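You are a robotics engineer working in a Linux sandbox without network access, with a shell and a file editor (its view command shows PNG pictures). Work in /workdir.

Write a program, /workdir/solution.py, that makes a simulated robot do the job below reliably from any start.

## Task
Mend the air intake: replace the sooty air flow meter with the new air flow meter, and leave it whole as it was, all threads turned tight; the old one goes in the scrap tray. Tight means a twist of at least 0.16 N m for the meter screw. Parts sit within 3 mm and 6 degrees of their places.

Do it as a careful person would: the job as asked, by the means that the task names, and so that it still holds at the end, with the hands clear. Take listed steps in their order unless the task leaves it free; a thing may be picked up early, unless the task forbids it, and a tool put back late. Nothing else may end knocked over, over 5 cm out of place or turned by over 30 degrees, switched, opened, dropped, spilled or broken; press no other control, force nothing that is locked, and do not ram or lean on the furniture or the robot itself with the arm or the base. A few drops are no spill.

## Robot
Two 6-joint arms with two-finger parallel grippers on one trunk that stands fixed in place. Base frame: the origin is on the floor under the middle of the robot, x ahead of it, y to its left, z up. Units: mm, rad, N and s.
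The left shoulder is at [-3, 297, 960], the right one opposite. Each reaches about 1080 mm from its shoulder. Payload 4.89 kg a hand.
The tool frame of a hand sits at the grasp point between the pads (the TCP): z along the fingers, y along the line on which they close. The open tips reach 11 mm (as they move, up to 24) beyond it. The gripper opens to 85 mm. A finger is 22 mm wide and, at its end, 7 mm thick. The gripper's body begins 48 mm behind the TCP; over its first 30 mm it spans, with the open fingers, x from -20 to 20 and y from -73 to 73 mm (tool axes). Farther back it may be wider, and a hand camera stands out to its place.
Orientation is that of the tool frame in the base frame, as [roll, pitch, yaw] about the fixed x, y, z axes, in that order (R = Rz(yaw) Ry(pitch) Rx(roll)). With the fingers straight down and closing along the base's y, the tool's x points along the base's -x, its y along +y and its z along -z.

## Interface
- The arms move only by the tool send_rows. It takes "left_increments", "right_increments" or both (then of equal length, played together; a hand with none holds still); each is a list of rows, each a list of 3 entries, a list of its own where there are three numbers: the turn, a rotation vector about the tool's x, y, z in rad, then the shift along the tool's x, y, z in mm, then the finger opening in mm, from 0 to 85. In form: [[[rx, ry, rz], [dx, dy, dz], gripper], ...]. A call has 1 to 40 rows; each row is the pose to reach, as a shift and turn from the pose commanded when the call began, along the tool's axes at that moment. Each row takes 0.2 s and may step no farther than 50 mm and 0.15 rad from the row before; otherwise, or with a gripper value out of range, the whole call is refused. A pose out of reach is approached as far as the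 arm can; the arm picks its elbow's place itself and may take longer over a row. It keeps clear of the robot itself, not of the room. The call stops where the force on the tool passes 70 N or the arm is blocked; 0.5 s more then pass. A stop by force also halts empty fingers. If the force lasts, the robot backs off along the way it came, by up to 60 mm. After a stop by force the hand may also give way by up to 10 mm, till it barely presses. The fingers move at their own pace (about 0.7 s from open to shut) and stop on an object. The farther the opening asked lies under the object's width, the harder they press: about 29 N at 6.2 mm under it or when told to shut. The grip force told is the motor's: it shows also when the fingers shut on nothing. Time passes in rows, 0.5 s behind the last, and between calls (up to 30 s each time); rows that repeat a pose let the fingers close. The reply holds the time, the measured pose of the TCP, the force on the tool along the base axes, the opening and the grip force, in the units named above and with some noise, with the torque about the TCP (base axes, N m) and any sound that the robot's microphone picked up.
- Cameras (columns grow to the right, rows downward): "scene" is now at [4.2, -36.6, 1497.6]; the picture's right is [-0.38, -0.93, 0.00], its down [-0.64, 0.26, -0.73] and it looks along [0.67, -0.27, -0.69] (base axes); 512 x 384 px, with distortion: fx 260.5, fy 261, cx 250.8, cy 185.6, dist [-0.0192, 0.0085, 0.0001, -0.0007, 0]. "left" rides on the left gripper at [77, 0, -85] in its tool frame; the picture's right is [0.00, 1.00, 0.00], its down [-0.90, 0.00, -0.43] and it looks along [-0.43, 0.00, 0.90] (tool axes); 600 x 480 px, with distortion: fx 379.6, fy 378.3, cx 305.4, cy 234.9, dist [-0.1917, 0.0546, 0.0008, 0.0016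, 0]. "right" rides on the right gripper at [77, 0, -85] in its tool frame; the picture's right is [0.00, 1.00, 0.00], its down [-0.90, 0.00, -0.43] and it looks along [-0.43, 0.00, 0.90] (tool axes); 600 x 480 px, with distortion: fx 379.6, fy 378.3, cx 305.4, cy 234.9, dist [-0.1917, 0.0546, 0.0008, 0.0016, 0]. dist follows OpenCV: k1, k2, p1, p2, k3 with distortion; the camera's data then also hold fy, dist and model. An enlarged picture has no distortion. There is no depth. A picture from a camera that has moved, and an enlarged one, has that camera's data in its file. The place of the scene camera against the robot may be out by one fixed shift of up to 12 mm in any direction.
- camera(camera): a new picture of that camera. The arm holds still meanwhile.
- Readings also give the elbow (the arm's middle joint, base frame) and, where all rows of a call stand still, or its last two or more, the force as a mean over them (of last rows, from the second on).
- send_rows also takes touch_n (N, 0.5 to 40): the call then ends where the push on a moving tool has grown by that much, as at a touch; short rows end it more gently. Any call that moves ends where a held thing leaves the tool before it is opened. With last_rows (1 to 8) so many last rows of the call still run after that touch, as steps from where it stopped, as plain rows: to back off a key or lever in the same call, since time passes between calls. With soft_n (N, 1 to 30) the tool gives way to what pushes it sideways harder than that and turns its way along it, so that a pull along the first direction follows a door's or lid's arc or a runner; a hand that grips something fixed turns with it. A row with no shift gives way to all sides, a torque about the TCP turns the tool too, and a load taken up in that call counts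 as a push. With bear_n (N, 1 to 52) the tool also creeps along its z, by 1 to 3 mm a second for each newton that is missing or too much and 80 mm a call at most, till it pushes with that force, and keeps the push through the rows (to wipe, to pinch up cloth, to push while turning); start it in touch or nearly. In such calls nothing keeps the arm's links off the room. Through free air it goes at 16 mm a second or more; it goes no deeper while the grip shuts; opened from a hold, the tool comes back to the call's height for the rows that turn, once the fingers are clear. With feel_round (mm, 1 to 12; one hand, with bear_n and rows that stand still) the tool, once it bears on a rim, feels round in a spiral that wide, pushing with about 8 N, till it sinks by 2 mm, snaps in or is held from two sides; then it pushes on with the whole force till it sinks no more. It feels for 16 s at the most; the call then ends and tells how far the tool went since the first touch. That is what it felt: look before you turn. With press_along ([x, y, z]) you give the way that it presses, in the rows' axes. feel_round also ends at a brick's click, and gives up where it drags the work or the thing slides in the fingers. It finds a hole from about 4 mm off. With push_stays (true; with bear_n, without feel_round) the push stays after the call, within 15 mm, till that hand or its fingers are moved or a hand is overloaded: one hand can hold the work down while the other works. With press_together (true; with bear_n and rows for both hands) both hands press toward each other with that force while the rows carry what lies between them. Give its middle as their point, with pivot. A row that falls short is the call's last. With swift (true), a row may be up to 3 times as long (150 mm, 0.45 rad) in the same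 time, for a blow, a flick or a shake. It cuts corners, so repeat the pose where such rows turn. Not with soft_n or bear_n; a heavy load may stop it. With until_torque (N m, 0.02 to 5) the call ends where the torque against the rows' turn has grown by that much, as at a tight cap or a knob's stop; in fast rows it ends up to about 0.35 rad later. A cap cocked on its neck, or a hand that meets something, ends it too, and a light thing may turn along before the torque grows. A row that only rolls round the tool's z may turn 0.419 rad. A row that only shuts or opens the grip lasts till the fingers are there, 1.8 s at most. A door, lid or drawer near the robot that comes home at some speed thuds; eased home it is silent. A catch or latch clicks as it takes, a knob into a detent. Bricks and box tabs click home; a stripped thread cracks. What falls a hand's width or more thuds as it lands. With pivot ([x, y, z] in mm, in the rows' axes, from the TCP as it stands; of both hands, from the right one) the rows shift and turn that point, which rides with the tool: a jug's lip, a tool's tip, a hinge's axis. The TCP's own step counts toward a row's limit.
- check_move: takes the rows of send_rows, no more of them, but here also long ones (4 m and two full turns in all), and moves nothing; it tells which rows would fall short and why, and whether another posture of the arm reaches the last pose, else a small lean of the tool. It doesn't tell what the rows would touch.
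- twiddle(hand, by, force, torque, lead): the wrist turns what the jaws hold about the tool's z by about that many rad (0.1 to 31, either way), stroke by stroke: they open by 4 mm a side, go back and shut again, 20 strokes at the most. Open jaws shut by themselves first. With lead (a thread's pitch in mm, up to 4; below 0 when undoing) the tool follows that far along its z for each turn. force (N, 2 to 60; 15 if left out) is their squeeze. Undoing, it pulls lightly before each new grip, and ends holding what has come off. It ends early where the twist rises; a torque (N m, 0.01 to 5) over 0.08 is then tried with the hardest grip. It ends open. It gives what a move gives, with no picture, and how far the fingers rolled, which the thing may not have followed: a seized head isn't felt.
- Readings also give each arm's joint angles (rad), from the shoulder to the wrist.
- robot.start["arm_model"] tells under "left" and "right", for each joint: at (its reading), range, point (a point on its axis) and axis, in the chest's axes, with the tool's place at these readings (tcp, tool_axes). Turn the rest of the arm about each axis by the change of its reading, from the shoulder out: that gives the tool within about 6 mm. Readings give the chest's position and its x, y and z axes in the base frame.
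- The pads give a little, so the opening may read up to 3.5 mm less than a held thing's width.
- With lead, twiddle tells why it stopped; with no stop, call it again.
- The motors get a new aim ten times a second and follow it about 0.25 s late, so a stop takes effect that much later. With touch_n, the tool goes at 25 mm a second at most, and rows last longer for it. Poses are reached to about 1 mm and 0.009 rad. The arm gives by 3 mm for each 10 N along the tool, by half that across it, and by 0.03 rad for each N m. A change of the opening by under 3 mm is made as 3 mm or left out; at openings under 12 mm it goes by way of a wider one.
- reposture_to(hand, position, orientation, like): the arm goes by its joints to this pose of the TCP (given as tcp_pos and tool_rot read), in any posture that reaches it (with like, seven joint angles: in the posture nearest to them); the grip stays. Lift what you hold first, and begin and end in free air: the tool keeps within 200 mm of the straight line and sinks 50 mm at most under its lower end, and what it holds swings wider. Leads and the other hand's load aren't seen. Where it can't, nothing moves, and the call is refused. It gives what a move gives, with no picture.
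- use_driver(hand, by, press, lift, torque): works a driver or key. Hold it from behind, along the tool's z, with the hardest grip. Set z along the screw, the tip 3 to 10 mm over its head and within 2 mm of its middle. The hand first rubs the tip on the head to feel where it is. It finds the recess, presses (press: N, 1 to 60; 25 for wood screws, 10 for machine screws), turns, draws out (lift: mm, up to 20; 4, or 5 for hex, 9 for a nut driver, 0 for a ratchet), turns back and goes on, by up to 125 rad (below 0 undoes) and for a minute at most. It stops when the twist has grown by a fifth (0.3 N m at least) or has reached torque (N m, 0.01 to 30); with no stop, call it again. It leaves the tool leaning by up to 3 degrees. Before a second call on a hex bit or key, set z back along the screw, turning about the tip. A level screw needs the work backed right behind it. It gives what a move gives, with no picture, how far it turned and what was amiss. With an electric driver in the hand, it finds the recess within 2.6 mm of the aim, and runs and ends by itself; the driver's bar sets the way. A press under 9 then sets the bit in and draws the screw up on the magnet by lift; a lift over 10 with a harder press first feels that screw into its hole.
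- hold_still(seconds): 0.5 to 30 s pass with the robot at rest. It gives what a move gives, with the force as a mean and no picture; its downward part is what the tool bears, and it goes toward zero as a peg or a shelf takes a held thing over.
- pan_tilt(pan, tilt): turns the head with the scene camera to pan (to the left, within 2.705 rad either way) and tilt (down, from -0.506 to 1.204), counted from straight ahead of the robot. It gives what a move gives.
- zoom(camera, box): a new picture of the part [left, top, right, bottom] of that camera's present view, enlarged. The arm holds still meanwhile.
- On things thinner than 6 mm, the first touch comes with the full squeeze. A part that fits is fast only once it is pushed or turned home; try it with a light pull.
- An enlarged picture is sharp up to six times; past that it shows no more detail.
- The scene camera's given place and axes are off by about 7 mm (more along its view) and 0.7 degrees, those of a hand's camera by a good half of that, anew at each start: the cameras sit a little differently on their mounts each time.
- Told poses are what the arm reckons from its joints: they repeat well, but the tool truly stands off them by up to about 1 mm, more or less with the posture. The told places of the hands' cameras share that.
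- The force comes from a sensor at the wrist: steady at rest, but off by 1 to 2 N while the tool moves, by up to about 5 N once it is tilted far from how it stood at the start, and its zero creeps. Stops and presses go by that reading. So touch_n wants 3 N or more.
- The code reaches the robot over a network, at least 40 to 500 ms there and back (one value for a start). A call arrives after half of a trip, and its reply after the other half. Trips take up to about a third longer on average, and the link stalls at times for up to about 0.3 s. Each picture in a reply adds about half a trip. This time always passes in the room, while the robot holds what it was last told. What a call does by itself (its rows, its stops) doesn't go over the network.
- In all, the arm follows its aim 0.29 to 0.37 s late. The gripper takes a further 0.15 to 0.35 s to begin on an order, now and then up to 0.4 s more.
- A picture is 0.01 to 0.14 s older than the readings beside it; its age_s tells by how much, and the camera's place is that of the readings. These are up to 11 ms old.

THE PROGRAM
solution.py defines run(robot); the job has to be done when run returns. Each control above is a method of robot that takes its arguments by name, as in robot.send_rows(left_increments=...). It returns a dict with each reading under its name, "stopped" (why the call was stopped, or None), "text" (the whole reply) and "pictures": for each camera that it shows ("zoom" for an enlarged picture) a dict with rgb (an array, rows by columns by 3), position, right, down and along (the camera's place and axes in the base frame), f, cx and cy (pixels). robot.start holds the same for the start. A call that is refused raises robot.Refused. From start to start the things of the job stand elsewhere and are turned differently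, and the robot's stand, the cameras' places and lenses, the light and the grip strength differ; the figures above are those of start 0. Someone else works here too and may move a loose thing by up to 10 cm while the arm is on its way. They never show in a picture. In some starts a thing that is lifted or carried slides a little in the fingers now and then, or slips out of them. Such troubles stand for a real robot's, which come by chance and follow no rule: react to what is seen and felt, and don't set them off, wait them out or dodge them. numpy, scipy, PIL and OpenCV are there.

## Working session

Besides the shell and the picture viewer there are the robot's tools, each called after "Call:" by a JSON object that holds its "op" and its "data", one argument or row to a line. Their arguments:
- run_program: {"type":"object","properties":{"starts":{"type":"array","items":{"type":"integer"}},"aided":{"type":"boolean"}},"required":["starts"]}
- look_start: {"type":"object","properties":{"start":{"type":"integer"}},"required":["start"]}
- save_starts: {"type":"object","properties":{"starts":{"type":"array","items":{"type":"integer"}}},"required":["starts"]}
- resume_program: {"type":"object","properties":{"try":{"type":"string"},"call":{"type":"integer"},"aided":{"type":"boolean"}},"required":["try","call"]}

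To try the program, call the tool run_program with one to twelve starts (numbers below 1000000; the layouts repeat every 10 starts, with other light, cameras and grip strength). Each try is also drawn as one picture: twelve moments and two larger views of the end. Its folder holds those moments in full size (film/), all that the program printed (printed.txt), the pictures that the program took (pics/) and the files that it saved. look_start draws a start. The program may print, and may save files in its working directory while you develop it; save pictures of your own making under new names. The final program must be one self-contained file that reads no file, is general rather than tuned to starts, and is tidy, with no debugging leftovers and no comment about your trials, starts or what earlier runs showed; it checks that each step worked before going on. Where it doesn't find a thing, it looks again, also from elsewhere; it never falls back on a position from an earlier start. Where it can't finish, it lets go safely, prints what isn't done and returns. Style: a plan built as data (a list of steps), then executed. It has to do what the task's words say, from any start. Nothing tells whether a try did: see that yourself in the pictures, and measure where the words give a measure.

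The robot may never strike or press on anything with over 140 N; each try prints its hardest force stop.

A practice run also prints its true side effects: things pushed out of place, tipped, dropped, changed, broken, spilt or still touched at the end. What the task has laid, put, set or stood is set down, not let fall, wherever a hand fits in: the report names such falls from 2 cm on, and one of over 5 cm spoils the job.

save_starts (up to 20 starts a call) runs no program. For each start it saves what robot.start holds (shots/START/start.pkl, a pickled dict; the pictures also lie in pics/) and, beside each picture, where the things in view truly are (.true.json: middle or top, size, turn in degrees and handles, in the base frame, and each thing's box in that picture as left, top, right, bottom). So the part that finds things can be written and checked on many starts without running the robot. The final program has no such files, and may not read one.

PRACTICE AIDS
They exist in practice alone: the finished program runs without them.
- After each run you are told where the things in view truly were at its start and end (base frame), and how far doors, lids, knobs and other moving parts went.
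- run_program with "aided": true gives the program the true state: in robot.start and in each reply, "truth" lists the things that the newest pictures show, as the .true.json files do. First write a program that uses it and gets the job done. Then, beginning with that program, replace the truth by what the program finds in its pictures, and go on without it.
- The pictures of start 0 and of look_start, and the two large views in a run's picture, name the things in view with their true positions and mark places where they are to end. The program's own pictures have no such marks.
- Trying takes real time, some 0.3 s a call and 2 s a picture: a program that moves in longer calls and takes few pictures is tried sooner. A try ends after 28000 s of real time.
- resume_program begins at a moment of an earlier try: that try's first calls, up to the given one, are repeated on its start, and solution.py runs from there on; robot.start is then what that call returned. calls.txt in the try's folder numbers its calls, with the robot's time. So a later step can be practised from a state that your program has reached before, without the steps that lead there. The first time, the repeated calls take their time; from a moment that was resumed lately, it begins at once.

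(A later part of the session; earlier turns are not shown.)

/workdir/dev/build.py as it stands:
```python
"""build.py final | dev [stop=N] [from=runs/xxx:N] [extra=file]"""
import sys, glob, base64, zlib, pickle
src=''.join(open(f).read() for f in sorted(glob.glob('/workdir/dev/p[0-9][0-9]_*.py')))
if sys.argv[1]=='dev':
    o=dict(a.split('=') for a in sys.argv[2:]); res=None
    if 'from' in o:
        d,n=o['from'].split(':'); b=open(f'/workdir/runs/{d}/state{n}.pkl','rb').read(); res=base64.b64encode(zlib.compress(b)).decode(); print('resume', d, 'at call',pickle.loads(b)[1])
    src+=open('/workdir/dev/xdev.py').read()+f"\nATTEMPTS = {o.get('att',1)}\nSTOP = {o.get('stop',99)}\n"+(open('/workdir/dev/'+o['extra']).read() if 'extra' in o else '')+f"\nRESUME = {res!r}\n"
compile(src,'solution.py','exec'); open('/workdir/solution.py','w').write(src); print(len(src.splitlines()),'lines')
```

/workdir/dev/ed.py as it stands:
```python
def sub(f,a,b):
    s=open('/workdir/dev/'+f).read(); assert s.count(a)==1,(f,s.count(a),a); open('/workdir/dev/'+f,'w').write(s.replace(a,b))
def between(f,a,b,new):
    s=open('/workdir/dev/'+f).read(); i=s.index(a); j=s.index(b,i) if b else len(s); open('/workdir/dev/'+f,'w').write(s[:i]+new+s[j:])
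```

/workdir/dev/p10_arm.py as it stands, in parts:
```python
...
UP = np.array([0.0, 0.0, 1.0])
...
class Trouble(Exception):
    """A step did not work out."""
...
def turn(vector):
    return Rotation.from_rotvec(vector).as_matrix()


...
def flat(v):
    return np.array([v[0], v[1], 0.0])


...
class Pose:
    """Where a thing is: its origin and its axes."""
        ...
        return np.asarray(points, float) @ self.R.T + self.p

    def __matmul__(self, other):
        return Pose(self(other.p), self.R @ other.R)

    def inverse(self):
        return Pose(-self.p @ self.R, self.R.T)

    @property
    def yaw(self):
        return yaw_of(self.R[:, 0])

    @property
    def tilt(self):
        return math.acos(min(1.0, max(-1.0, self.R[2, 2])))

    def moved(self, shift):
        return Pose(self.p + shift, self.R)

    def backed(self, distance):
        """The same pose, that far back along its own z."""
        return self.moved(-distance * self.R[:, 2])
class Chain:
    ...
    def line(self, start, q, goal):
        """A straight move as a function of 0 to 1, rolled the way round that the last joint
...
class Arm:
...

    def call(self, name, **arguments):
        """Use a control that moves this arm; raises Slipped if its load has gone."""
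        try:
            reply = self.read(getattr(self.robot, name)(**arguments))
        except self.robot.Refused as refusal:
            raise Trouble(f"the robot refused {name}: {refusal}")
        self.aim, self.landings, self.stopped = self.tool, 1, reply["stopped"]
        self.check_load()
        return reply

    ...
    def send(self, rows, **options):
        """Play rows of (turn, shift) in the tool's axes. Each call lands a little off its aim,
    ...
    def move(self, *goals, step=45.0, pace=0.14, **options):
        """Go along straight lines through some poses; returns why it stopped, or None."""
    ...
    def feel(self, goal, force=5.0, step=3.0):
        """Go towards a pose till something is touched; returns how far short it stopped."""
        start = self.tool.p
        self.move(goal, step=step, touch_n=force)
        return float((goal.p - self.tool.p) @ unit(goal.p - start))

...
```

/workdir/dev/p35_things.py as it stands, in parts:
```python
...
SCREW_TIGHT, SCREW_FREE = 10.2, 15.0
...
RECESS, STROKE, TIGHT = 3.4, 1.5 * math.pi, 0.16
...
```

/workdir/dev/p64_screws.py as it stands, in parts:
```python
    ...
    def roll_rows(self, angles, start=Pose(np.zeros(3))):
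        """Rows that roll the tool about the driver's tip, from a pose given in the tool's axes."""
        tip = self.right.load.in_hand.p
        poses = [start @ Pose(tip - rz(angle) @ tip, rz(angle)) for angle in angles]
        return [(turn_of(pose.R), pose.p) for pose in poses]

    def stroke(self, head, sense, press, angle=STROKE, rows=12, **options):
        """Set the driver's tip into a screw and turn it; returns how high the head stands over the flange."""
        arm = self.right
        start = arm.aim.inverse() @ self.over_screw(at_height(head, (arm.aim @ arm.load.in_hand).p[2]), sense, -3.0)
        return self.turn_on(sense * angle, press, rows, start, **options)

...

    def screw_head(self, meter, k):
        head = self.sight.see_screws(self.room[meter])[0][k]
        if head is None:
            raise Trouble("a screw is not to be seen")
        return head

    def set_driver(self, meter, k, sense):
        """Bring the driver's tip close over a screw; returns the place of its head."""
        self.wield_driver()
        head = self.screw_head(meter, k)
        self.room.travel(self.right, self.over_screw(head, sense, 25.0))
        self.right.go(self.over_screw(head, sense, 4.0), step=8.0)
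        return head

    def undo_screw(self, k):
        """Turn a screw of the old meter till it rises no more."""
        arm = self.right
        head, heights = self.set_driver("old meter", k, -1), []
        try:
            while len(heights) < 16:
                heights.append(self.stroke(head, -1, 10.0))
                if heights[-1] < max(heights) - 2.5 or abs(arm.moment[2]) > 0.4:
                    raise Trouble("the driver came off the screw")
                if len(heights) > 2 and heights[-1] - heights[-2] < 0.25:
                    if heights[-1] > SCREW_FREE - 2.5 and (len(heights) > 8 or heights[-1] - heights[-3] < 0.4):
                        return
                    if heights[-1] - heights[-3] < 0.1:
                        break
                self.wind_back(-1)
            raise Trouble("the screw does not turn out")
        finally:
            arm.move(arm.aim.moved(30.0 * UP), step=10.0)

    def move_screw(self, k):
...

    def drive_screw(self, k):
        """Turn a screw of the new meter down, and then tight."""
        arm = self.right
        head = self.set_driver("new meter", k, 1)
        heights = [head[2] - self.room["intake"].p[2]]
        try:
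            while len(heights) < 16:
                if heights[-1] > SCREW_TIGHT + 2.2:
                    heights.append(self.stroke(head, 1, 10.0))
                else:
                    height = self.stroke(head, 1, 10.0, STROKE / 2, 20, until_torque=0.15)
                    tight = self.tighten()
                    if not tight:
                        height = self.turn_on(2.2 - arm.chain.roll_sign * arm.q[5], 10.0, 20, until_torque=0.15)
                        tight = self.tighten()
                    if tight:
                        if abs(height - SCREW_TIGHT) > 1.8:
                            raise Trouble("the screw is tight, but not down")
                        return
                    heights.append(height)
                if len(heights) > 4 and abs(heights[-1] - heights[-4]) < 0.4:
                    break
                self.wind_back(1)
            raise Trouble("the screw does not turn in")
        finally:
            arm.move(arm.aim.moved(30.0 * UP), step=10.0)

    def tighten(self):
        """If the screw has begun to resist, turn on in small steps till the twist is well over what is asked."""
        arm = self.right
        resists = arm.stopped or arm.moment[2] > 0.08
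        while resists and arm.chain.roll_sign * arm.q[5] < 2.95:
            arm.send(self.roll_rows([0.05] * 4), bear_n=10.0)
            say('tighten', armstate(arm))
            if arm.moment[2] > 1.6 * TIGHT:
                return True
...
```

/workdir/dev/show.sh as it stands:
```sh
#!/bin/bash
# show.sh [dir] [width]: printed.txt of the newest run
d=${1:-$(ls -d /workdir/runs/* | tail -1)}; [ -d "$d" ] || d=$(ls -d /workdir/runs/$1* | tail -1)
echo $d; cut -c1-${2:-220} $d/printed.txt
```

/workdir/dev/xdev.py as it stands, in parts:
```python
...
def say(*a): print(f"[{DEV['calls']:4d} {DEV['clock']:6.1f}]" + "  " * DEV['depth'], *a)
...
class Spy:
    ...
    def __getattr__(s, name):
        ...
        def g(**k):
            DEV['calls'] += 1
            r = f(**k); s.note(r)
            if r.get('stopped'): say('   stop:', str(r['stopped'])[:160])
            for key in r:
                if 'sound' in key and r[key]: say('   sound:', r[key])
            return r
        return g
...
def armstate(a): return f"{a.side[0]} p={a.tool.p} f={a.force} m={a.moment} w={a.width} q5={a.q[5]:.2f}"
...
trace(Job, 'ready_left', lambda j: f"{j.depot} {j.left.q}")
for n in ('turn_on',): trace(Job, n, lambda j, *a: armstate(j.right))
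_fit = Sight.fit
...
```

Call:
{"op": "resume_program", "data": {
  "try": "runs/024_start5",
  "call": 198,
  "aided": true
}}

```text
start 5: the program ran to its end; ended at 861 s after 96 calls; force stops 0; side effects: meter driver is still touched; picture: runs/026_start5/film.png
truly, at the start (base frame, mm): new air flow meter middle [517.0, -116.0, 757.0], turned -26.0 degrees; meter screw middle [799.0, -248.0, 837.0], turned -45.0 degrees; meter screw middle [822.0, -294.0, 837.0], turned -45.0 degrees; sooty air flow meter middle [816.0, -265.0, 822.0], turned -45.0 degrees; scrap tray top [902.0, -478.0, 744.0], turned -45.0 degrees; meter stand middle [626.0, -110.0, 765.0], turned -45.0 degrees
truly, at the end (base frame, mm): new air flow meter middle [816.0, -265.0, 822.0], turned -45.0 degrees; meter screw middle [799.0, -248.0, 838.0], turned -122.0 degrees; meter screw middle [822.0, -294.0, 838.0], turned -138.0 degrees; sooty air flow meter middle [903.0, -479.0, 759.0], turned 155.0 degrees; scrap tray top [902.0, -478.0, 744.0], turned -45.0 degrees; green screwdriver middle [823.0, -294.0, 910.0], turned 126.0 degrees; meter stand middle [626.0, -110.0, 765.0], turned -45.0 degrees; tool stand middle [1001.0, -384.0, 770.0], turned -27.0 degrees; scrap tray middle [902.0, -478.0, 752.0], turned -45.0 degrees; leaflet middle [1043.0, -117.0, 873.0], turned -47.0 degrees
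  ] y-0.2 t0.0)] -> 12.49 r p=[ 821.3 -294.4  949.2] f=[-1.6  0.6  8.3] m=[-0.1   0.06 -0.01] w=26.9 q5=2.35 
[ 276  785.3] turn_on [4.71, 10.00, 12, P([0.11 0.03 3.  ] y-0.3 t0.2)] -> 12.19 r p=[ 821.6 -294.6  948.9] f=[-2.   1.1 10.3] m=[-0.1   0.01 -0.01] w=26.9 q5=2.35 
[ 278  795.0] turn_on [2.36, 10.00, 20, P([0.4  0.15 3.  ] y-0.6 t0.1)] -> 11.79 r p=[ 822.7 -294.3  948.5] f=[-3.6  1.2  8.3] m=[-0.02  0.29  0.  ] w=26.9 q5=-0.01 
[ 279  801.0] turn_on [2.21, 10.00, 20] -> 11.39 r p=[ 821.2 -294.6  948.1] f=[-0.9  2.5  9. ] m=[ 0.16 -0.02 -0.04] w=26.9 q5=2.20 
[ 281  811.1] turn_on [2.36, 10.00, 20, P([-0.48 -0.54  2.98] y-0.3 t0.4)] -> 11.19 r p=[ 823.  -294.3  947.9] f=[-2.2 -0.1 10.2] m=[-0.05  0.13 -0.03] w=26.9 q5=-0.01 
[ 282  817.1] turn_on [2.21, 10.00, 20] -> 10.89 r p=[ 821.6 -294.8  947.6] f=[-1.2  0.2  8.4] m=[-0.05  0.12  0.01] w=26.9 q5=2.20 
[ 284  827.0] turn_on [2.36, 10.00, 20, P([0.2  0.38 3.  ] y-0.3 t0.3)] -> 10.60 r p=[ 823.1 -294.6  947.3] f=[-3.   1.1  8.7] m=[-0.06  0.11 -0.01] w=26.9 q5=-0.01 
[ 285  833.0] turn_on [2.21, 10.00, 20] -> 10.39 r p=[ 821.7 -294.7  947.1] f=[-1.   1.7  8.4] m=[ 0.    0.02 -0.02] w=26.9 q5=2.20 
[ 287  843.3] turn_on [2.36, 10.00, 20, P([-0.24 -0.2   2.99] y-0.7 t0.3)] -> 9.88 r p=[ 822.4 -294.6  946.6] f=[-2.5  1.   8.6] m=[-0.12  0.24  0.02] w=26.9 q5=-0.01 
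[ 288  845.4]      stop: stopped in row 6 (right hand): the torque grew by the amount asked; the commanded pose is now the measured one
[ 288  845.4] turn_on [2.21, 10.00, 20] -> 9.89 r p=[ 822.8 -294.5  946.6] f=[-0.2  0.4  1.5] m=[-0.04 -0.05 -0.01] w=26.9 q5=0.18 
[ 289  847.2] tighten r p=[ 822.6 -294.5  946.6] f=[-1.5  0.7 10.3] m=[-0.13  0.09  0.03] w=26.9 q5=0.23
[ 291  855.9] turn_on [2.36, 10.00, 20, P([ 0.83 -0.49  3.  ] y-0.5 t0.3)] -> 8.38 r p=[ 824.6 -294.3  945.1] f=[-0.9  0.9  9.7] m=[-0.09 -0.05  1.49] w=27.5 q5=-0.05 
[ 292  857.7] tighten r p=[ 824.4 -294.4  945. ] f=[-0.9  1.1  8.5] m=[ 0.01 -0.07  1.29] w=28.3 q5=0.00
drive the second screw: the screw is tight, but not down
[ 294  861.0]        stop: stopped in row 4 (right hand): the force on the tool changed by as much as was asked; the commanded pose now lies on the row's line, as far along as the tool go
[ 294  861.0]   feel [P([ 823.  -294.3  995.5] y178.4 t179.5), 20.00, 5.00] -> 40.80 r p=[ 820.6 -294.5  954.7] f=[-1.3  0.4  0.6] m=[-0.04 -0.17 -0.03] w=28.8 q5=0.02 
[ 294  861.0] recover [] -> None  
[ 294  861.0] FAILED drive the second screw
[ 294  861.0] end
```

```bash
cd /workdir; dev/show.sh "" 200 | head -120
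```

```text
/workdir/runs/026_start5
[ 198  539.8] ==== 12 push the new meter home
[ 202  549.4] find_near [new meter] -> P([ 601.02 -134.87  790.92] y-165.1 t0.0)  
[ 202  549.4]      shares [0.75, 0.8]
[ 202  549.4] choose_grasp [new meter, [G(w40.0 z[-0.  0. -1.] y[ 0. -1.  0.]), G(w40.0 z[-0.  0. -1.] y[0. 1. 0.])], [P([ 813.12 -269.41  835.92] y-44.9 t0.0)]] -> G(w40.0 z[-0.  0. -1.] y[ 0. -1.  0
[ 204  552.9]   still_there [new meter] -> True  
[ 204  552.9]        shares [0.88]
[ 205  556.6]   feel [P([ 602.82 -141.63  817.1 ] y-165.1 t180.0), 6.00, 5.00] -> 0.50 r p=[ 603.4 -141.5  817.6] f=[-0.3  0.4  0.6] m=[-0.04 -0.04 -0.01] w=53.5 q5=-0.01 
[ 206  558.8]   grip [0.00] -> 39.90 r p=[ 603.4 -141.5  817.7] f=[-0.3  0.2  0.5] m=[-0.02 -0.04 -0.02] w=39.9 q5=-0.01 
[ 206  558.8] take [new meter, G(w40.0 z[-0.  0. -1.] y[ 0. -1.  0.])] -> None  
[ 207  562.5] feel [P([ 603.07 -141.58  882.35] y-165.2 t179.9), 15.00, 5.00] -> 0.25 r p=[ 602.9 -141.4  882.1] f=[-0.1  0.6  0.3] m=[-0.08  0.   -0.03] w=39.9 q5=-0.01 
[ 209  570.3] feel [P([ 817.64 -264.02  898.6 ] y-44.9 t180.0), 6.00, 2.00] -> -0.19 r p=[ 817.1 -264.2  898.4] f=[-0.3  0.3  0.1] m=[-0.04 -0.08 -0.01] w=39.9 q5=-2.33 
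[ 210  576.0] feel [P([ 817.64 -264.02  853.6 ] y-44.9 t180.0), 24.00, 2.00] -> 9.20 r p=[ 817.6 -263.9  862.8] f=[-2.9  0.1 19. ] m=[-0.15  0.24 -0.01] w=39.9 q5=-2.33 
[ 211  578.4]   grip [53.90] -> 53.50 r p=[ 817.7 -263.9  862.7] f=[-0.3  0.2  0.4] m=[-0.03 -0.06 -0.01] w=53.5 q5=-2.33 
[ 213  581.6] let_go [] -> None  
[ 213  581.6] ==== 13 drive the first screw
[ 217  591.1] find_near [driver] -> P([451.64  40.21 807.06] y57.9 t1.5)  
[ 217  591.1]      shares [0.82]
[ 217  591.1] choose_grasp [driver, [G(w27.0 z[-0.  0. -1.] y[-0.87 -0.5   0.  ]), G(w27.0 z[ 0. -0. -1.] y[0.87 0.5  0.  ])], [P([451.64  40.21 807.06] y57.9 t1.5)]] -> G(w27.0 z[ 0. -0. -1.] y[0.87 
[ 219  594.0]   still_there [driver] -> True  
[ 219  594.0]        shares [0.88]
[ 220  597.8]   feel [P([451.23  37.55 911.59] y177.9 t178.5), 6.00, 5.00] -> -0.59 r p=[450.7  37.1 911. ] f=[-0.3 -0.1  0.9] m=[ 0.   -0.04  0.  ] w=40.7 q5=0.67 
[ 221  599.3]   grip [0.00] -> 26.90 r p=[450.8  37.3 911.1] f=[0.4 1.5 1.1] m=[-0.25 -0.06 -0.02] w=26.9 q5=0.67 
[ 221  599.3] take [driver, G(w27.0 z[ 0. -0. -1.] y[0.87 0.5  0.  ])] -> None  
[ 222  601.2] grip [40.00] -> 39.90 l p=[451.2  47.9 846. ] f=[ 1.7 -2.8 -3.4] m=[-0.31  0.   -0.03] w=39.9 q5=-1.46 
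[ 223  604.8] feel [P([450.91  37.32 976.23] y177.9 t178.7), 15.00, 5.00] -> 0.13 r p=[450.3  37.2 976.1] f=[ 0.1  0.4 -0.5] m=[-0.06  0.01 -0.01] w=26.9 q5=0.67 
[ 226  607.4] inspect_driver [] -> [P([  0.5    0.79 104.18] y119.8 t179.2), 0.95]  
[ 230  618.6] see_screws [P([ 813.03 -269.37  836.15] y-45.1 t0.2)] -> [[[ 799.06 -248.2   850.91], [ 822.47 -294.16  850.92]], [V, V]]  
[ 233  627.4] turn_on [4.71, 10.00, 12, P([-0.03 -0.01  3.  ] y-0.0 t0.0)] -> 14.60 r p=[ 798.  -248.2  951.3] f=[-1.1  0.5  8.6] m=[-0.09  0.09 -0.02] w=26.9 q5=2.36 
[ 235  635.9] turn_on [4.71, 10.00, 12, P([-0.05 -0.24  3.  ] y-0.4 t0.1)] -> 13.90 r p=[ 798.2 -247.7  950.6] f=[-0.7 -0.1  8.3] m=[0.06 0.08 0.  ] w=26.9 q5=2.35 
[ 237  644.5] turn_on [4.71, 10.00, 12, P([-0.15 -0.04  3.  ] y-0.2 t0.2)] -> 13.30 r p=[ 798.3 -248.2  950. ] f=[-2.4 -0.2 11.3] m=[-0.09  0.04  0.  ] w=26.9 q5=2.35 
[ 239  653.2] turn_on [4.71, 10.00, 12, P([ 0.11 -0.11  3.  ] y-0.4 t0.1)] -> 12.80 r p=[ 798.8 -247.7  949.5] f=[-2.3  0.6 11.4] m=[-0.1   0.04 -0.02] w=26.9 q5=2.35 
[ 241  661.7] turn_on [4.71, 10.00, 12, P([-0.01  0.13  3.  ] y-0.4 t0.1)] -> 12.30 r p=[ 798.4 -248.2  949. ] f=[-1.6  0.5 10.1] m=[-0.09  0.04  0.  ] w=26.9 q5=2.35 
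[ 243  671.7] turn_on [2.36, 10.00, 20, P([0.26 0.55 3.  ] y-0.5 t0.1)] -> 11.90 r p=[ 799.  -248.7  948.6] f=[-2.8  0.1  8.4] m=[ 0.02  0.19 -0.01] w=26.9 q5=-0.01 
[ 244  677.6] turn_on [2.21, 10.00, 20] -> 11.60 r p=[ 798.6 -248.3  948.3] f=[-1.6  0.2  8.8] m=[-0.1   0.05  0.  ] w=26.9 q5=2.20 
[ 246  682.8]      stop: stopped in row 3 (right hand): the torque grew by the amount asked; the commanded pose is now the measured one
[ 246  682.8] turn_on [2.36, 10.00, 20, P([-0.27 -0.48  2.99] y-0.4 t0.3)] -> 11.80 r p=[ 798.9 -247.4  948.5] f=[-0.2  0.   0.4] m=[-0.04 -0.11 -0.02] w=26.9 q5=-2.36 
[ 247  684.5] tighten r p=[ 799.  -247.3  948.5] f=[-1.9 -0.2  8.7] m=[-0.02 -0.01  0.  ] w=26.9 q5=-2.31
[ 248  690.5] turn_on [4.51, 10.00, 20] -> 11.00 r p=[ 798.6 -248.3  947.7] f=[-1.1  0.7  9.2] m=[ 0.03  0.   -0.01] w=26.9 q5=2.20 
[ 250  700.8] turn_on [2.36, 10.00, 20, P([ 0.02 -0.32  3.  ] y-0.2 t0.1)] -> 11.71 r p=[ 799.5 -248.3  948.4] f=[-3.4  0.5 10.9] m=[-0.02  0.25 -0.01] w=26.9 q5=-0.01 
[ 251  706.8] turn_on [2.21, 10.00, 20] -> 11.30 r p=[ 798.6 -248.3  948. ] f=[-1.8  0.1  8.9] m=[-0.06  0.01 -0.01] w=26.9 q5=2.20 
[ 253  717.4] turn_on [2.36, 10.00, 20, P([-0.15  0.24  3.  ] y-0.3 t0.2)] -> 9.91 r p=[ 799.4 -248.5  946.6] f=[-2.6  0.8  9.7] m=[-0.1   0.18  0.16] w=26.9 q5=-0.01 
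[ 254  719.2] tighten r p=[ 799.3 -248.4  946.6] f=[-2.5  0.4  9.1] m=[-0.06  0.15  0.18] w=26.9 q5=0.04
[ 255  721.0] tighten r p=[ 799.3 -248.3  946.6] f=[-4.2  0.8  9.5] m=[-0.01  0.24  0.2 ] w=26.9 q5=0.09
[ 256  722.8] tighten r p=[ 799.  -248.5  946.6] f=[-1.6  1.8  8.9] m=[0.01 0.11 0.17] w=26.9 q5=0.14
[ 257  724.6] tighten r p=[ 799.2 -248.4  946.6] f=[-2.1  0.2  9. ] m=[-0.1   0.09  0.26] w=26.9 q5=0.18
[ 258  726.3] ==== 14 drive the second screw
[ 261  730.4] inspect_driver [] -> [P([  1.2    0.44 104.2 ] y119.5 t179.1), 0.93]  
[ 265  741.8] see_screws [P([ 813.03 -269.37  836.15] y-45.1 t0.2)] -> [[[ 799.12 -248.24  846.28], [ 822.5  -294.16  851.19]], [V, V]]  
[ 268  750.7] turn_on [4.71, 10.00, 12, P([0.02 0.   3.  ] y-0.0 t0.1)] -> 14.59 r p=[ 821.3 -294.5  951.3] f=[-2.   0.2 10.1] m=[-0.08  0.05 -0.01] w=26.9 q5=2.35 
[ 270  759.2] turn_on [4.71, 10.00, 12, P([-0.    0.11  3.  ] y-0.2 t0.1)] -> 13.88 r p=[ 821.6 -294.4  950.6] f=[-1.3  0.7 10. ] m=[-0.14  0.02  0.01] w=26.9 q5=2.35 
[ 272  768.0] turn_on [4.71, 10.00, 12, P([0.33 0.08 3.  ] y-0.5 t0.1)] -> 13.29 r p=[ 821.7 -294.3  950. ] f=[-2.  -0.1 10.2] m=[-0.03  0.08 -0.01] w=26.9 q5=2.35 
[ 274  776.6] turn_on [4.71, 10.00, 12, P([-0.16  0.3   3.  ] y-0.2 t0.0)] -> 12.49 r p=[ 821.3 -294.4  949.2] f=[-1.6  0.6  8.3] m=[-0.1   0.06 -0.01] w=26.9 q5=2.35 
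[ 276  785.3] turn_on [4.71, 10.00, 12, P([0.11 0.03 3.  ] y-0.3 t0.2)] -> 12.19 r p=[ 821.6 -294.6  948.9] f=[-2.   1.1 10.3] m=[-0.1   0.01 -0.01] w=26.9 q5=2.35 
[ 278  795.0] turn_on [2.36, 10.00, 20, P([0.4  0.15 3.  ] y-0.6 t0.1)] -> 11.79 r p=[ 822.7 -294.3  948.5] f=[-3.6  1.2  8.3] m=[-0.02  0.29  0.  ] w=26.9 q5=-0.01 
[ 279  801.0] turn_on [2.21, 10.00, 20] -> 11.39 r p=[ 821.2 -294.6  948.1] f=[-0.9  2.5  9. ] m=[ 0.16 -0.02 -0.04] w=26.9 q5=2.20 
[ 281  811.1] turn_on [2.36, 10.00, 20, P([-0.48 -0.54  2.98] y-0.3 t0.4)] -> 11.19 r p=[ 823.  -294.3  947.9] f=[-2.2 -0.1 10.2] m=[-0.05  0.13 -0.03] w=26.9 q5=-0.01 
[ 282  817.1] turn_on [2.21, 10.00, 20] -> 10.89 r p=[ 821.6 -294.8  947.6] f=[-1.2  0.2  8.4] m=[-0.05  0.12  0.01] w=26.9 q5=2.20 
[ 284  827.0] turn_on [2.36, 10.00, 20, P([0.2  0.38 3.  ] y-0.3 t0.3)] -> 10.60 r p=[ 823.1 -294.6  947.3] f=[-3.   1.1  8.7] m=[-0.06  0.11 -0.01] w=26.9 q5=-0.01 
[ 285  833.0] turn_on [2.21, 10.00, 20] -> 10.39 r p=[ 821.7 -294.7  947.1] f=[-1.   1.7  8.4] m=[ 0.    0.02 -0.02] w=26.9 q5=2.20 
[ 287  843.3] turn_on [2.36, 10.00, 20, P([-0.24 -0.2   2.99] y-0.7 t0.3)] -> 9.88 r p=[ 822.4 -294.6  946.6] f=[-2.5  1.   8.6] m=[-0.12  0.24  0.02] w=26.9 q5=-0.01 
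[ 288  845.4]      stop: stopped in row 6 (right hand): the torque grew by the amount asked; the commanded pose is now the measured one
[ 288  845.4] turn_on [2.21, 10.00, 20] -> 9.89 r p=[ 822.8 -294.5  946.6] f=[-0.2  0.4  1.5] m=[-0.04 -0.05 -0.01] w=26.9 q5=0.18 
[ 289  847.2] tighten r p=[ 822.6 -294.5  946.6] f=[-1.5  0.7 10.3] m=[-0.13  0.09  0.03] w=26.9 q5=0.23
[ 291  855.9] turn_on [2.36, 10.00, 20, P([ 0.83 -0.49  3.  ] y-0.5 t0.3)] -> 8.38 r p=[ 824.6 -294.3  945.1] f=[-0.9  0.9  9.7] m=[-0.09 -0.05  1.49] w=27.5 q5=-0.05 
[ 292  857.7] tighten r p=[ 824.4 -294.4  945. ] f=[-0.9  1.1  8.5] m=[ 0.01 -0.07  1.29] w=28.3 q5=0.00
drive the second screw: the screw is tight, but not down
[ 294  861.0]        stop: stopped in row 4 (right hand): the force on the tool changed by as much as was asked; the commanded pose now lies on the row's line, as far along as the tool go
[ 294  861.0]   feel [P([ 823.  -294.3  995.5] y178.4 t179.5), 20.00, 5.00] -> 40.80 r p=[ 820.6 -294.5  954.7] f=[-1.3  0.4  0.6] m=[-0.04 -0.17 -0.03] w=28.8 q5=0.02 
[ 294  861.0] recover [] -> None  
[ 294  861.0] FAILED drive the second screw
[ 294  861.0] end
```

```bash
cd /workdir/dev; python3 - <<'E'
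from ed import *
between('p64_screws.py','    def stroke(self','    def screw_head','''    def stroke(self, head, angle, rows, **options):
        """Press the driver's tip into a screw and turn it; returns how high the head stands over the flange."""
        arm = self.right
        start = Pose(flat(head - (arm.aim @ arm.load.in_hand).p) @ arm.aim.R + 3.0 * UP * (arm.force[2] < 4.0))
        angles = np.r_[0.0, 0.0, np.linspace(0.0, angle, rows + 1), angle, angle]
        arm.send(self.roll_rows(angles, start), bear_n=10.0, **options)
        return (arm.tool @ arm.load.in_hand).p[2] + RECESS - self.room["intake"].p[2]

    def wind_back(self, sense):
        """Draw the driver out of the recess, set it upright and turn it back for the next stroke."""
        arm = self.right
        angle = -sense * STROKE / 2 - arm.roll
        angles = np.r_[0.0, np.linspace(0.0, angle, math.ceil(abs(angle) / 0.4) + 1)]
        tip, upright = arm.load.in_hand.p, turn(np.cross(UP, -UP @ arm.aim.R))
        arm.send(self.roll_rows([0.0], Pose(-8.5 * UP)) + self.roll_rows(angles[1:], Pose(tip - upright @ tip - 8.5 * UP, upright)))

''')
sub('p64_screws.py','''self.stroke(head, -1, 10.0))''','''self.stroke(head, -STROKE, 12))''')
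between('p64_screws.py','    def drive_screw(self',None,'''    def drive_screw(self, k):
        """Turn a screw of the new meter down, and then tight."""
        arm = self.right
        head = self.set_driver("new meter", k, 1)
        heights = [head[2] - self.room["intake"].p[2]]
        try:
            while len(heights) < 16:
                if heights[-1] > SCREW_TIGHT + 2.2:
                    height = self.stroke(head, STROKE, 12)
                while heights[-1] <= SCREW_TIGHT + 2.2 and arm.roll < 1.8:
                    angle = min(2.15 - arm.roll, 2.3)
                    height = self.stroke(head, angle, math.ceil(angle / 0.08), until_torque=0.14)
                    if (arm.stopped or arm.moment[2] > 0.08) and self.tighten():
                        if abs(height - SCREW_TIGHT) > 1.8:
                            raise Trouble("the screw is tight, but not down")
                        return
                heights.append(height)
                if len(heights) > 4 and abs(heights[-1] - heights[-4]) < 0.4:
                    break
                self.wind_back(1)
            raise Trouble("the screw does not turn in")
        finally:
            arm.move(arm.aim.moved(30.0 * UP), step=10.0)

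    def tighten(self):
        """Turn on in small steps till the twist is twice what is asked; gives up if it stays low."""
        arm = self.right
        for step in itertools.count():
            if arm.roll > 2.95 or (step > 4 and arm.moment[2] < 0.08):
                return False
            arm.send(self.roll_rows([0.05] * 4), bear_n=10.0)
            say('tighten', armstate(arm))
            if arm.moment[2] > 2.0 * TIGHT:
                return True
''')
sub('p10_arm.py','''    def call(self, name''','''    @property
    def roll(self):
        """How far the last joint has turned the tool about its z."""
        return self.chain.roll_sign * self.q[5]

    def call(self, name''')
sub('xdev.py',"('turn_on',)","('stroke',)")
sub('xdev.py',"""            for key in r:
                if 'sound' in key and r[key]: say('   sound:', r[key])
""","""            for line in r.get('text', '').splitlines():
                if any(w in line.lower() for w in ('sound', 'thud', 'crack', 'click', 'heard')): say('   SOUND:', line[:200])
""")
E
python3 build.py dev from=026_start5:13
```

```text
resume 026_start5 at call 213
1991 lines
```

Call:
{"op": "resume_program", "data": {
  "try": "runs/026_start5",
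  "call": 213,
  "aided": true
}}

```text
start 5: the program ran to its end; ended at 917 s after 89 calls; force stops 1, the hardest at 80 N; side effects: meter driver is still touched; picture: runs/027_start5/film.png
truly, at the start (base frame, mm): new air flow meter middle [517.0, -116.0, 757.0], turned -26.0 degrees; meter screw middle [799.0, -248.0, 837.0], turned -45.0 degrees; meter screw middle [822.0, -294.0, 837.0], turned -45.0 degrees; sooty air flow meter middle [816.0, -265.0, 822.0], turned -45.0 degrees; scrap tray top [902.0, -478.0, 744.0], turned -45.0 degrees; meter stand middle [626.0, -110.0, 765.0], turned -45.0 degrees
truly, at the end (base frame, mm): new air flow meter middle [816.0, -265.0, 822.0], turned -45.0 degrees; meter screw middle [799.0, -248.0, 838.0], turned -126.0 degrees; meter screw middle [822.0, -294.0, 837.0], turned -138.0 degrees; sooty air flow meter middle [903.0, -479.0, 759.0], turned 155.0 degrees; scrap tray top [902.0, -478.0, 744.0], turned -45.0 degrees; green screwdriver middle [819.0, -293.0, 957.0], turned -54.0 degrees; meter stand middle [626.0, -110.0, 765.0], turned -45.0 degrees; tool stand middle [1001.0, -384.0, 770.0], turned -27.0 degrees; scrap tray middle [902.0, -478.0, 752.0], turned -45.0 degrees; leaflet middle [1043.0, -117.0, 873.0], turned -47.0 degrees
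.30, 29] -> 9.91 r p=[ 824.3 -294.5  948.3] f=[-3.   0.7 10.2] m=[-0.05  0.21 -0.01] w=26.9 q5=-0.05 
[ 292  895.9]      stop: stopped in row 27 (right hand): the torque grew by the amount asked; the commanded pose is now the measured one
[ 292  895.9] stroke [[ 822.48 -294.15  851.48], 2.20, 28] -> 9.21 r p=[ 821.4 -295.8  947.6] f=[0.  0.9 1.4] m=[-0.1  -0.02 -0.03] w=26.9 q5=1.69 
[ 293  897.6] tighten r p=[ 821.3 -295.8  947.6] f=[-1.2  0.4 10.4] m=[-0.06  0.12  0.04] w=26.9 q5=1.73
[ 294  899.4] tighten r p=[ 821.2 -295.7  947.6] f=[-1.4 -0.1  9.8] m=[0.   0.1  0.15] w=26.9 q5=1.78
[ 295  901.2] tighten r p=[ 821.1 -295.6  947.6] f=[-1.6  0.8 10.1] m=[-0.15  0.08  0.22] w=26.9 q5=1.83
[ 296  903.0] tighten r p=[ 821.  -295.5  947.6] f=[-1.4  1.   8.1] m=[-0.16  0.04  0.22] w=26.9 q5=1.87
[ 297  904.8] tighten r p=[ 821.  -295.3  947.5] f=[-1.6  0.1 10. ] m=[-0.03  0.05  0.2 ] w=26.9 q5=1.92
[ 298  906.5] tighten r p=[ 820.9 -295.3  947.9] f=[-1.7  0.4  9.8] m=[-0.02  0.03  0.26] w=26.9 q5=1.98
[ 299  908.3] tighten r p=[ 820.8 -295.3  947.9] f=[-1.   0.2  9.9] m=[-0.08  0.09  1.26] w=26.9 q5=2.00
[ 300  909.9] ==== 15 stand the driver in its rack
[ 300  909.9] choose_grasp [home, <generator object driver_grasps at 0x7feff3b4bba0>, [P([1009.75 -366.89  745.9 ] y-25.9 t0.2)]] -> G(w27.0 z[ 0.13  0.22 -0.97] y[-0.87  0.5   0.  ])  cpu 2.1
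[ 300  909.9]   place_for_load [[P([451.08  40.26 805.92] y-180.0 t0.0), P([451.08  40.26 805.92] y-120.0 t0.0), P([451.08  40.26 805.92] y-60.0 t0.0), P([451.08  40.26 805.92] y0.0 t0.0)..6], 1.70] -> P([451.08  40.26 805.92] y120.0 t0.0)  
[ 301  913.5]      stop: stopped in row 3 (right hand): the force on the tool passed its limit at 80 N (the readings are from after the stop); the commanded pose is now the measured one
[ 301  913.5] pass_driver RAISED the right arm was stopped: stopped in row 3 (right hand): the force on the tool passed its limit at 80 N (the readings are from after the stop); the commanded pose is now the measured one
stand the driver in its rack: the right arm was stopped: stopped in row 3 (right hand): the force on the tool passed its limit at 80 N (the readings are from after the stop); the commanded pose is now the measured one
[ 302  916.4]   feel [P([ 819.3 -296.9 1003.4] y63.0 t179.3), 20.00, 5.00] -> 2.00 r p=[ 818.3 -295.2 1001.4] f=[ 0.   0.6 -0.2] m=[-0.09 -0.02 -0.04] w=27.3 q5=2.02 
[ 302  916.4] recover [] -> None  
[ 302  916.4] FAILED stand the driver in its rack
[ 302  916.4] end
```

```bash
cd /workdir; dev/show.sh "" 170 | tail -n +12 | sed 's/\[\[.*\], \([0-9.-]*, [0-9]*\)\] ->/\1 ->/'
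```

```text
[ 223  605.1] feel [P([451.45  37.27 976.71] y178.8 t178.5), 15.00, 5.00] -> 0.21 r p=[451.3  37.1 976.5] f=[-0.3  0.1 -0.3] m=[-0.01 -0.03 -0.01] w=26.9 q5=0.65 
[ 226  607.7] inspect_driver [] -> [P([  1.96   0.52 105.22] y120.0 t178.9), 0.95]  
[ 230  619.0] see_screws [P([ 813.03 -269.37  836.15] y-45.1 t0.2)] -> [[[ 799.04 -248.18  851.37], [ 822.41 -294.07  851.38]], [V, V]]  
[ 233  627.7] stroke 4.71, 12 -> 14.65 r p=[ 797.5 -248.7  952.4] f=[-1.9  0.1 11.8] m=[-0.01  0.16  0.  ] w=26.9 q5=2.35 
[ 235  636.3] stroke 4.71, 12 -> 14.06 r p=[ 797.4 -248.9  951.8] f=[-1.2  0.9 11.2] m=[-0.13  0.06 -0.02] w=26.9 q5=2.36 
[ 237  644.8] stroke 4.71, 12 -> 13.36 r p=[ 797.6 -249.2  951.1] f=[-1.3  0.   9.2] m=[-0.04  0.04 -0.02] w=26.9 q5=2.35 
[ 239  653.3] stroke 4.71, 12 -> 12.77 r p=[ 797.2 -249.2  950.5] f=[-1.5  1.1 11.5] m=[ 0.23  0.07 -0.01] w=26.9 q5=2.36 
[ 241  661.8] stroke 4.71, 12 -> 12.15 r p=[ 797.8 -248.7  949.9] f=[-1.3 -0.2 10. ] m=[-0.02 -0.03  0.  ] w=26.9 q5=2.36 
[ 243  673.5] stroke 2.30, 29 -> 11.77 r p=[ 800.8 -248.   949.5] f=[-3.2 -0.3  9.5] m=[ 0.03  0.07 -0.04] w=26.9 q5=-0.05 
[ 244  681.2] stroke 2.20, 28 -> 11.46 r p=[ 798.3 -249.6  949.2] f=[-1.7  0.1  8.9] m=[-0.04 -0.05 -0.01] w=26.9 q5=2.14 
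[ 246  692.8] stroke 2.30, 29 -> 11.27 r p=[ 800.7 -248.5  949. ] f=[-4.2 -0.1 10. ] m=[-0.2   0.38 -0.01] w=26.9 q5=-0.05 
[ 247  700.4] stroke 2.20, 28 -> 10.85 r p=[ 798.2 -249.2  948.6] f=[-2.3  0.3  9.9] m=[-0.1  -0.07 -0.01] w=26.9 q5=2.15 
[ 249  712.0] stroke 2.30, 29 -> 10.88 r p=[ 801.2 -248.   948.6] f=[-3.9  1.6  9.8] m=[-0.15  0.25 -0.02] w=26.9 q5=-0.05 
[ 250  719.6] stroke 2.20, 28 -> 10.55 r p=[ 798.1 -249.2  948.3] f=[-1.3  0.1  9. ] m=[0.   0.05 0.  ] w=26.9 q5=2.15 
[ 252  731.4] stroke 2.30, 29 -> 10.35 r p=[ 800.4 -248.   948.1] f=[-2.2  0.2  9. ] m=[-0.06  0.22  0.  ] w=26.9 q5=-0.06 
[ 253  737.2]      stop: stopped in row 25 (right hand): the torque grew by the amount asked; the commanded pose is now the measured one
[ 253  737.2] stroke 2.21, 28 -> 10.36 r p=[ 798.8 -249.5  948.1] f=[-0.7  0.4  1.1] m=[-0.05 -0.12 -0.02] w=26.9 q5=1.55 
[ 254  739.0] tighten r p=[ 798.7 -249.4  948.1] f=[-2.   0.4 10.5] m=[-0.11  0.    0.16] w=26.9 q5=1.59
[ 255  740.8] tighten r p=[ 798.6 -249.3  948.1] f=[-1.1  0.2  8.5] m=[-0.07  0.07  0.15] w=26.9 q5=1.65
[ 256  742.5] tighten r p=[ 798.6 -249.2  948. ] f=[-1.6 -0.4  8.4] m=[0.02 0.05 0.19] w=26.9 q5=1.69
[ 257  744.3] tighten r p=[ 798.5 -249.1  948. ] f=[-1.6  0.   9.8] m=[-0.03  0.1   0.21] w=26.9 q5=1.74
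[ 258  746.1] tighten r p=[ 798.5 -249.1  948. ] f=[-1.3  0.   8.7] m=[-0.01  0.06  0.2 ] w=26.9 q5=1.79
[ 259  747.9] tighten r p=[ 798.4 -249.   948. ] f=[-1.5 -0.1 10.2] m=[-0.02  0.1   0.4 ] w=26.9 q5=1.83
[ 260  749.5] ==== 14 drive the second screw
[ 264  754.7] inspect_driver [] -> [P([  2.32   0.84 105.88] y120.1 t178.2), 0.97]  
[ 268  766.1] see_screws [P([ 813.03 -269.37  836.15] y-45.1 t0.2)] -> [[[ 799.14 -248.32  846.8 ], [ 822.48 -294.15  851.48]], [V, V]]  
[ 271  774.8] stroke 4.71, 12 -> 14.02 r p=[ 820.3 -295.4  952.4] f=[-2.   0.5 10.3] m=[ 0.01  0.08 -0.03] w=26.9 q5=2.35 
[ 273  783.5] stroke 4.71, 12 -> 13.11 r p=[ 820.2 -295.   951.5] f=[-2.   0.3 10.2] m=[-0.07  0.08 -0.01] w=26.9 q5=2.36 
[ 275  792.2] stroke 4.71, 12 -> 12.81 r p=[ 820.6 -295.5  951.2] f=[-1.5  0.8  8.4] m=[-0.08  0.06 -0.02] w=26.9 q5=2.35 
[ 277  800.9] stroke 4.71, 12 -> 12.11 r p=[ 820.3 -295.   950.5] f=[-2.1  0.1  8.4] m=[ 0.    0.03 -0.04] w=26.9 q5=2.36 
[ 279  812.7] stroke 2.30, 29 -> 11.81 r p=[ 823.8 -294.3  950.2] f=[-3.3  1.   9.5] m=[-0.02  0.33 -0.02] w=26.9 q5=-0.05 
[ 280  820.3] stroke 2.20, 28 -> 11.62 r p=[ 820.2 -295.2  950. ] f=[-0.9  0.8  9.6] m=[0.   0.   0.02] w=26.9 q5=2.15 
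[ 282  831.9] stroke 2.30, 29 -> 11.22 r p=[ 824.2 -294.8  949.6] f=[-1.9  1.1 10.8] m=[-0.09  0.11 -0.01] w=26.9 q5=-0.06 
[ 283  839.5] stroke 2.21, 28 -> 10.71 r p=[ 820.5 -295.4  949.1] f=[-0.1 -0.3  9.9] m=[ 0.   -0.11  0.01] w=26.9 q5=2.15 
[ 285  851.2] stroke 2.30, 29 -> 10.83 r p=[ 824.6 -294.8  949.2] f=[-4.2  1.6 11. ] m=[-0.08  0.29 -0.03] w=26.9 q5=-0.05 
[ 286  858.7] stroke 2.20, 28 -> 10.41 r p=[ 821.1 -296.   948.8] f=[-1.4  0.5  8.4] m=[-0.1   0.09  0.  ] w=26.9 q5=2.15 
[ 288  870.6] stroke 2.30, 29 -> 10.01 r p=[ 824.2 -294.4  948.4] f=[-2.8  1.4  8.8] m=[0.03 0.3  0.  ] w=26.9 q5=-0.05 
[ 289  878.2] stroke 2.20, 28 -> 9.81 r p=[ 820.6 -295.6  948.2] f=[-0.8  0.8  7.8] m=[-0.07  0.09 -0.01] w=26.9 q5=2.15 
[ 291  889.7] stroke 2.30, 29 -> 9.91 r p=[ 824.3 -294.5  948.3] f=[-3.   0.7 10.2] m=[-0.05  0.21 -0.01] w=26.9 q5=-0.05 
[ 292  895.9]      stop: stopped in row 27 (right hand): the torque grew by the amount asked; the commanded pose is now the measured one
[ 292  895.9] stroke 2.20, 28 -> 9.21 r p=[ 821.4 -295.8  947.6] f=[0.  0.9 1.4] m=[-0.1  -0.02 -0.03] w=26.9 q5=1.69 
[ 293  897.6] tighten r p=[ 821.3 -295.8  947.6] f=[-1.2  0.4 10.4] m=[-0.06  0.12  0.04] w=26.9 q5=1.73
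[ 294  899.4] tighten r p=[ 821.2 -295.7  947.6] f=[-1.4 -0.1  9.8] m=[0.   0.1  0.15] w=26.9 q5=1.78
[ 295  901.2] tighten r p=[ 821.1 -295.6  947.6] f=[-1.6  0.8 10.1] m=[-0.15  0.08  0.22] w=26.9 q5=1.83
[ 296  903.0] tighten r p=[ 821.  -295.5  947.6] f=[-1.4  1.   8.1] m=[-0.16  0.04  0.22] w=26.9 q5=1.87
[ 297  904.8] tighten r p=[ 821.  -295.3  947.5] f=[-1.6  0.1 10. ] m=[-0.03  0.05  0.2 ] w=26.9 q5=1.92
[ 298  906.5] tighten r p=[ 820.9 -295.3  947.9] f=[-1.7  0.4  9.8] m=[-0.02  0.03  0.26] w=26.9 q5=1.98
[ 299  908.3] tighten r p=[ 820.8 -295.3  947.9] f=[-1.   0.2  9.9] m=[-0.08  0.09  1.26] w=26.9 q5=2.00
[ 300  909.9] ==== 15 stand the driver in its rack
[ 300  909.9] choose_grasp [home, <generator object driver_grasps at 0x7feff3b4bba0>, [P([1009.75 -366.89  745.9 ] y-25.9 t0.2)]] -> G(w27.0 z[ 0.13  0.22 -0.97] y[-0.87 
[ 300  909.9]   place_for_load [[P([451.08  40.26 805.92] y-180.0 t0.0), P([451.08  40.26 805.92] y-120.0 t0.0), P([451.08  40.26 805.92] y-60.0 t0.0), P([451.08  40.26 8
[ 301  913.5]      stop: stopped in row 3 (right hand): the force on the tool passed its limit at 80 N (the readings are from after the stop); the commanded pose is now t
[ 301  913.5] pass_driver RAISED the right arm was stopped: stopped in row 3 (right hand): the force on the tool passed its limit at 80 N (the readings are from after the
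stand the driver in its rack: the right arm was stopped: stopped in row 3 (right hand): the force on the tool passed its limit at 80 N (the readings are from after the st
[ 302  916.4]   feel [P([ 819.3 -296.9 1003.4] y63.0 t179.3), 20.00, 5.00] -> 2.00 r p=[ 818.3 -295.2 1001.4] f=[ 0.   0.6 -0.2] m=[-0.09 -0.02 -0.04] w=27.3 q5=2.02 
[ 302  916.4] recover [] -> None  
[ 302  916.4] FAILED stand the driver in its rack
[ 302  916.4] end
```

```bash
cd /workdir/dev; python3 - <<'E'
from ed import *
sub('p64_screws.py',''' + 3.0 * UP * (arm.force[2] < 4.0))''',''' + 3.0 * UP)''')
sub('p64_screws.py','''            raise Trouble("the screw does not turn out")
        finally:
            arm.move(arm.aim.moved(30.0 * UP), step=10.0)
''','''            raise Trouble("the screw does not turn out")
        finally:
            self.draw_out()
''')
sub('p64_screws.py','''    def screw_head(''','''    def draw_out(self):
        """Ease the twist, under which the tip would stick, and lift the driver off the screw."""
        arm = self.right
        for _ in range(6):
            if arm.load and abs(arm.moment[2]) > 0.3:
                arm.send(self.roll_rows([-math.copysign(0.025, arm.moment[2])] * 3))
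        arm.feel(arm.aim.moved(30.0 * UP), 25.0, 5.0)

    def screw_head(''')
between('p64_screws.py','    def drive_screw(self',None,'''    def drive_screw(self, k):
        """Turn a screw of the new meter down, and then tight."""
        arm = self.right
        head = self.set_driver("new meter", k, 1)
        heights = [head[2] - self.room["intake"].p[2]]
        try:
            while len(heights) < 18:
                heights.append(self.stroke(head, STROKE, 14 if heights[-1] > SCREW_TIGHT + 2.6 else 35, until_torque=0.14))
                if (arm.stopped or arm.moment[2] > 0.08) and self.tighten():
                    if abs(heights[-1] - SCREW_TIGHT) > 2.0:
                        raise Trouble("the screw is tight, but not down")
                    return
                if len(heights) > 5 and abs(heights[-1] - heights[-5]) < 0.4:
                    break
                self.wind_back(1)
            raise Trouble("the screw does not turn in")
        finally:
            self.draw_out()

    def tighten(self):
        """Turn on in small steps till the twist is well over what is asked; gives up if it stays low."""
        arm, twists = self.right, []
        while arm.roll < 2.97 and (len(twists) < 5 or twists[-1] > 0.08):
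            arm.send(self.roll_rows([0.03 if twists and twists[-1] > 0.12 else 0.05] * 5), bear_n=10.0)
            say('tighten', armstate(arm))
            twists.append(arm.moment[2])
            if twists[-1] > 2.0 * TIGHT or sum(twists[-3:]) > 3 * 1.3 * TIGHT:
                return True
        return False
''')
E
python3 build.py dev from=026_start5:13
```

```text
resume 026_start5 at call 213
1994 lines
```

Call:
{"op": "resume_program", "data": {
  "try": "runs/026_start5",
  "call": 213,
  "aided": true
}}

```text
start 5: the program ran to its end; ended at 947 s after 115 calls; force stops 0; side effects: none; picture: runs/028_start5/film.png
truly, at the start (base frame, mm): new air flow meter middle [517.0, -116.0, 757.0], turned -26.0 degrees; meter screw middle [799.0, -248.0, 837.0], turned -45.0 degrees; meter screw middle [822.0, -294.0, 837.0], turned -45.0 degrees; sooty air flow meter middle [816.0, -265.0, 822.0], turned -45.0 degrees; scrap tray top [902.0, -478.0, 744.0], turned -45.0 degrees; meter stand middle [626.0, -110.0, 765.0], turned -45.0 degrees
truly, at the end (base frame, mm): new air flow meter middle [816.0, -265.0, 822.0], turned -45.0 degrees; meter screw middle [799.0, -248.0, 838.0], turned -124.0 degrees; sooty air flow meter middle [903.0, -479.0, 759.0], turned 155.0 degrees; scrap tray top [902.0, -478.0, 744.0], turned -45.0 degrees; green screwdriver middle [1010.0, -366.0, 808.0], turned -26.0 degrees; tool stand middle [1001.0, -384.0, 770.0], turned -27.0 degrees; scrap tray middle [902.0, -478.0, 752.0], turned -45.0 degrees; meter stand middle [626.0, -110.0, 765.0], turned -45.0 degrees; leaflet middle [1043.0, -117.0, 873.0], turned -47.0 degrees
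), 25.00, 5.00] -> 4.50 r p=[ 822.  -293.7  973.2] f=[-0.3  0.3 -0.2] m=[-0.04 -0.02 -0.03] w=26.9 q5=-1.68 
[ 309  889.8] ==== 15 stand the driver in its rack
[ 309  889.8] choose_grasp [home, <generator object driver_grasps at 0x7f7c9b8296d0>, [P([1009.75 -366.89  745.9 ] y-25.9 t0.2)]] -> G(w27.0 z[ 0.13  0.22 -0.97] y[-0.87  0.5   0.  ])  cpu 2.4
[ 309  889.8]   place_for_load [[P([451.08  40.26 805.92] y-180.0 t0.0), P([451.08  40.26 805.92] y-120.0 t0.0), P([451.08  40.26 805.92] y-60.0 t0.0), P([451.08  40.26 805.92] y0.0 t0.0)..6], 1.70] -> P([451.08  40.26 805.92] y-180.0 t0.0)  
[ 311  900.7]   feel [P([450.83  39.51 911.28] y-120.0 t179.2), 6.00, 5.00] -> -0.28 r p=[451.3  39.2 911. ] f=[-0.4  0.5 -0.4] m=[-0.09 -0.08 -0.01] w=26.9 q5=-0.41 
[ 312  902.6]   grip [0.00] -> 5.70 l p=[451.1  48.  845.8] f=[ 2.2 -2.7 -3.1] m=[-0.25 -0.03 -0.01] w=5.7 q5=-1.46 
[ 313  904.4]     grip [40.90] -> 40.70 r p=[450.9  39.3 910.8] f=[-0.4  0.8  0.5] m=[-0.12 -0.07 -0.01] w=40.7 q5=-0.41 
[ 314  906.4]   let_go [] -> None  
[ 314  906.4] pass_driver [G(w27.0 z[ 0.13  0.22 -0.97] y[-0.87  0.5   0.  ])] -> None  
[ 318  916.1] find_near [driver] -> P([451.82  40.48 805.77] y-179.7 t0.8)  
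[ 318  916.1]      shares [0.78]
[ 320  919.9]   still_there [driver] -> True  
[ 320  919.9]        shares [0.94]
[ 321  923.8]   feel [P([452.73  41.42 911.94] y60.4 t165.8), 6.00, 5.00] -> -0.45 r p=[453.3  41.  911.5] f=[-0.4  0.7  0.9] m=[-0.05 -0.07  0.02] w=40.7 q5=2.78 
[ 322  925.5]   grip [0.00] -> 26.90 r p=[452.7  41.5 911.8] f=[-1.5  0.5  1.2] m=[0.01 0.01 0.  ] w=26.9 q5=2.78 
[ 322  925.5] take [driver, G(w27.0 z[ 0.13  0.22 -0.97] y[-0.87  0.5   0.  ])] -> None  
[ 323  927.4] grip [40.00] -> 39.90 l p=[451.2  47.9 845.7] f=[ 1.2 -2.9 -2.8] m=[-0.21 -0.04  0.04] w=39.9 q5=-1.46 
[ 324  931.0] feel [P([452.83  41.36 976.82] y60.4 t165.7), 15.00, 5.00] -> -0.08 r p=[452.9  41.1 976.9] f=[-0.5  0.1 -0.4] m=[ 0.01 -0.09 -0.02] w=26.9 q5=2.78 
[ 326  943.2]      stop: stopped in row 23 (right hand): the force on the tool changed by as much as was asked; the commanded pose now lies on the row's line, as far along as the tool g
[ 326  943.2] feel [P([1007.76 -368.06  849.61] y-145.9 t165.2), 5.00, 3.00] -> 2.39 r p=[1008.1 -368.1  852. ] f=[-0.1  0.5  1.6] m=[-0.07 -0.04 -0.03] w=26.9 q5=-0.71 
[ 327  944.9]   grip [40.90] -> 40.70 r p=[1008.1 -368.1  852. ] f=[-0.7  0.6  1.2] m=[-0.1  -0.07 -0.04] w=40.7 q5=-0.71 
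[ 328  946.9] let_go [] -> None  
[ 328  946.9] end
```

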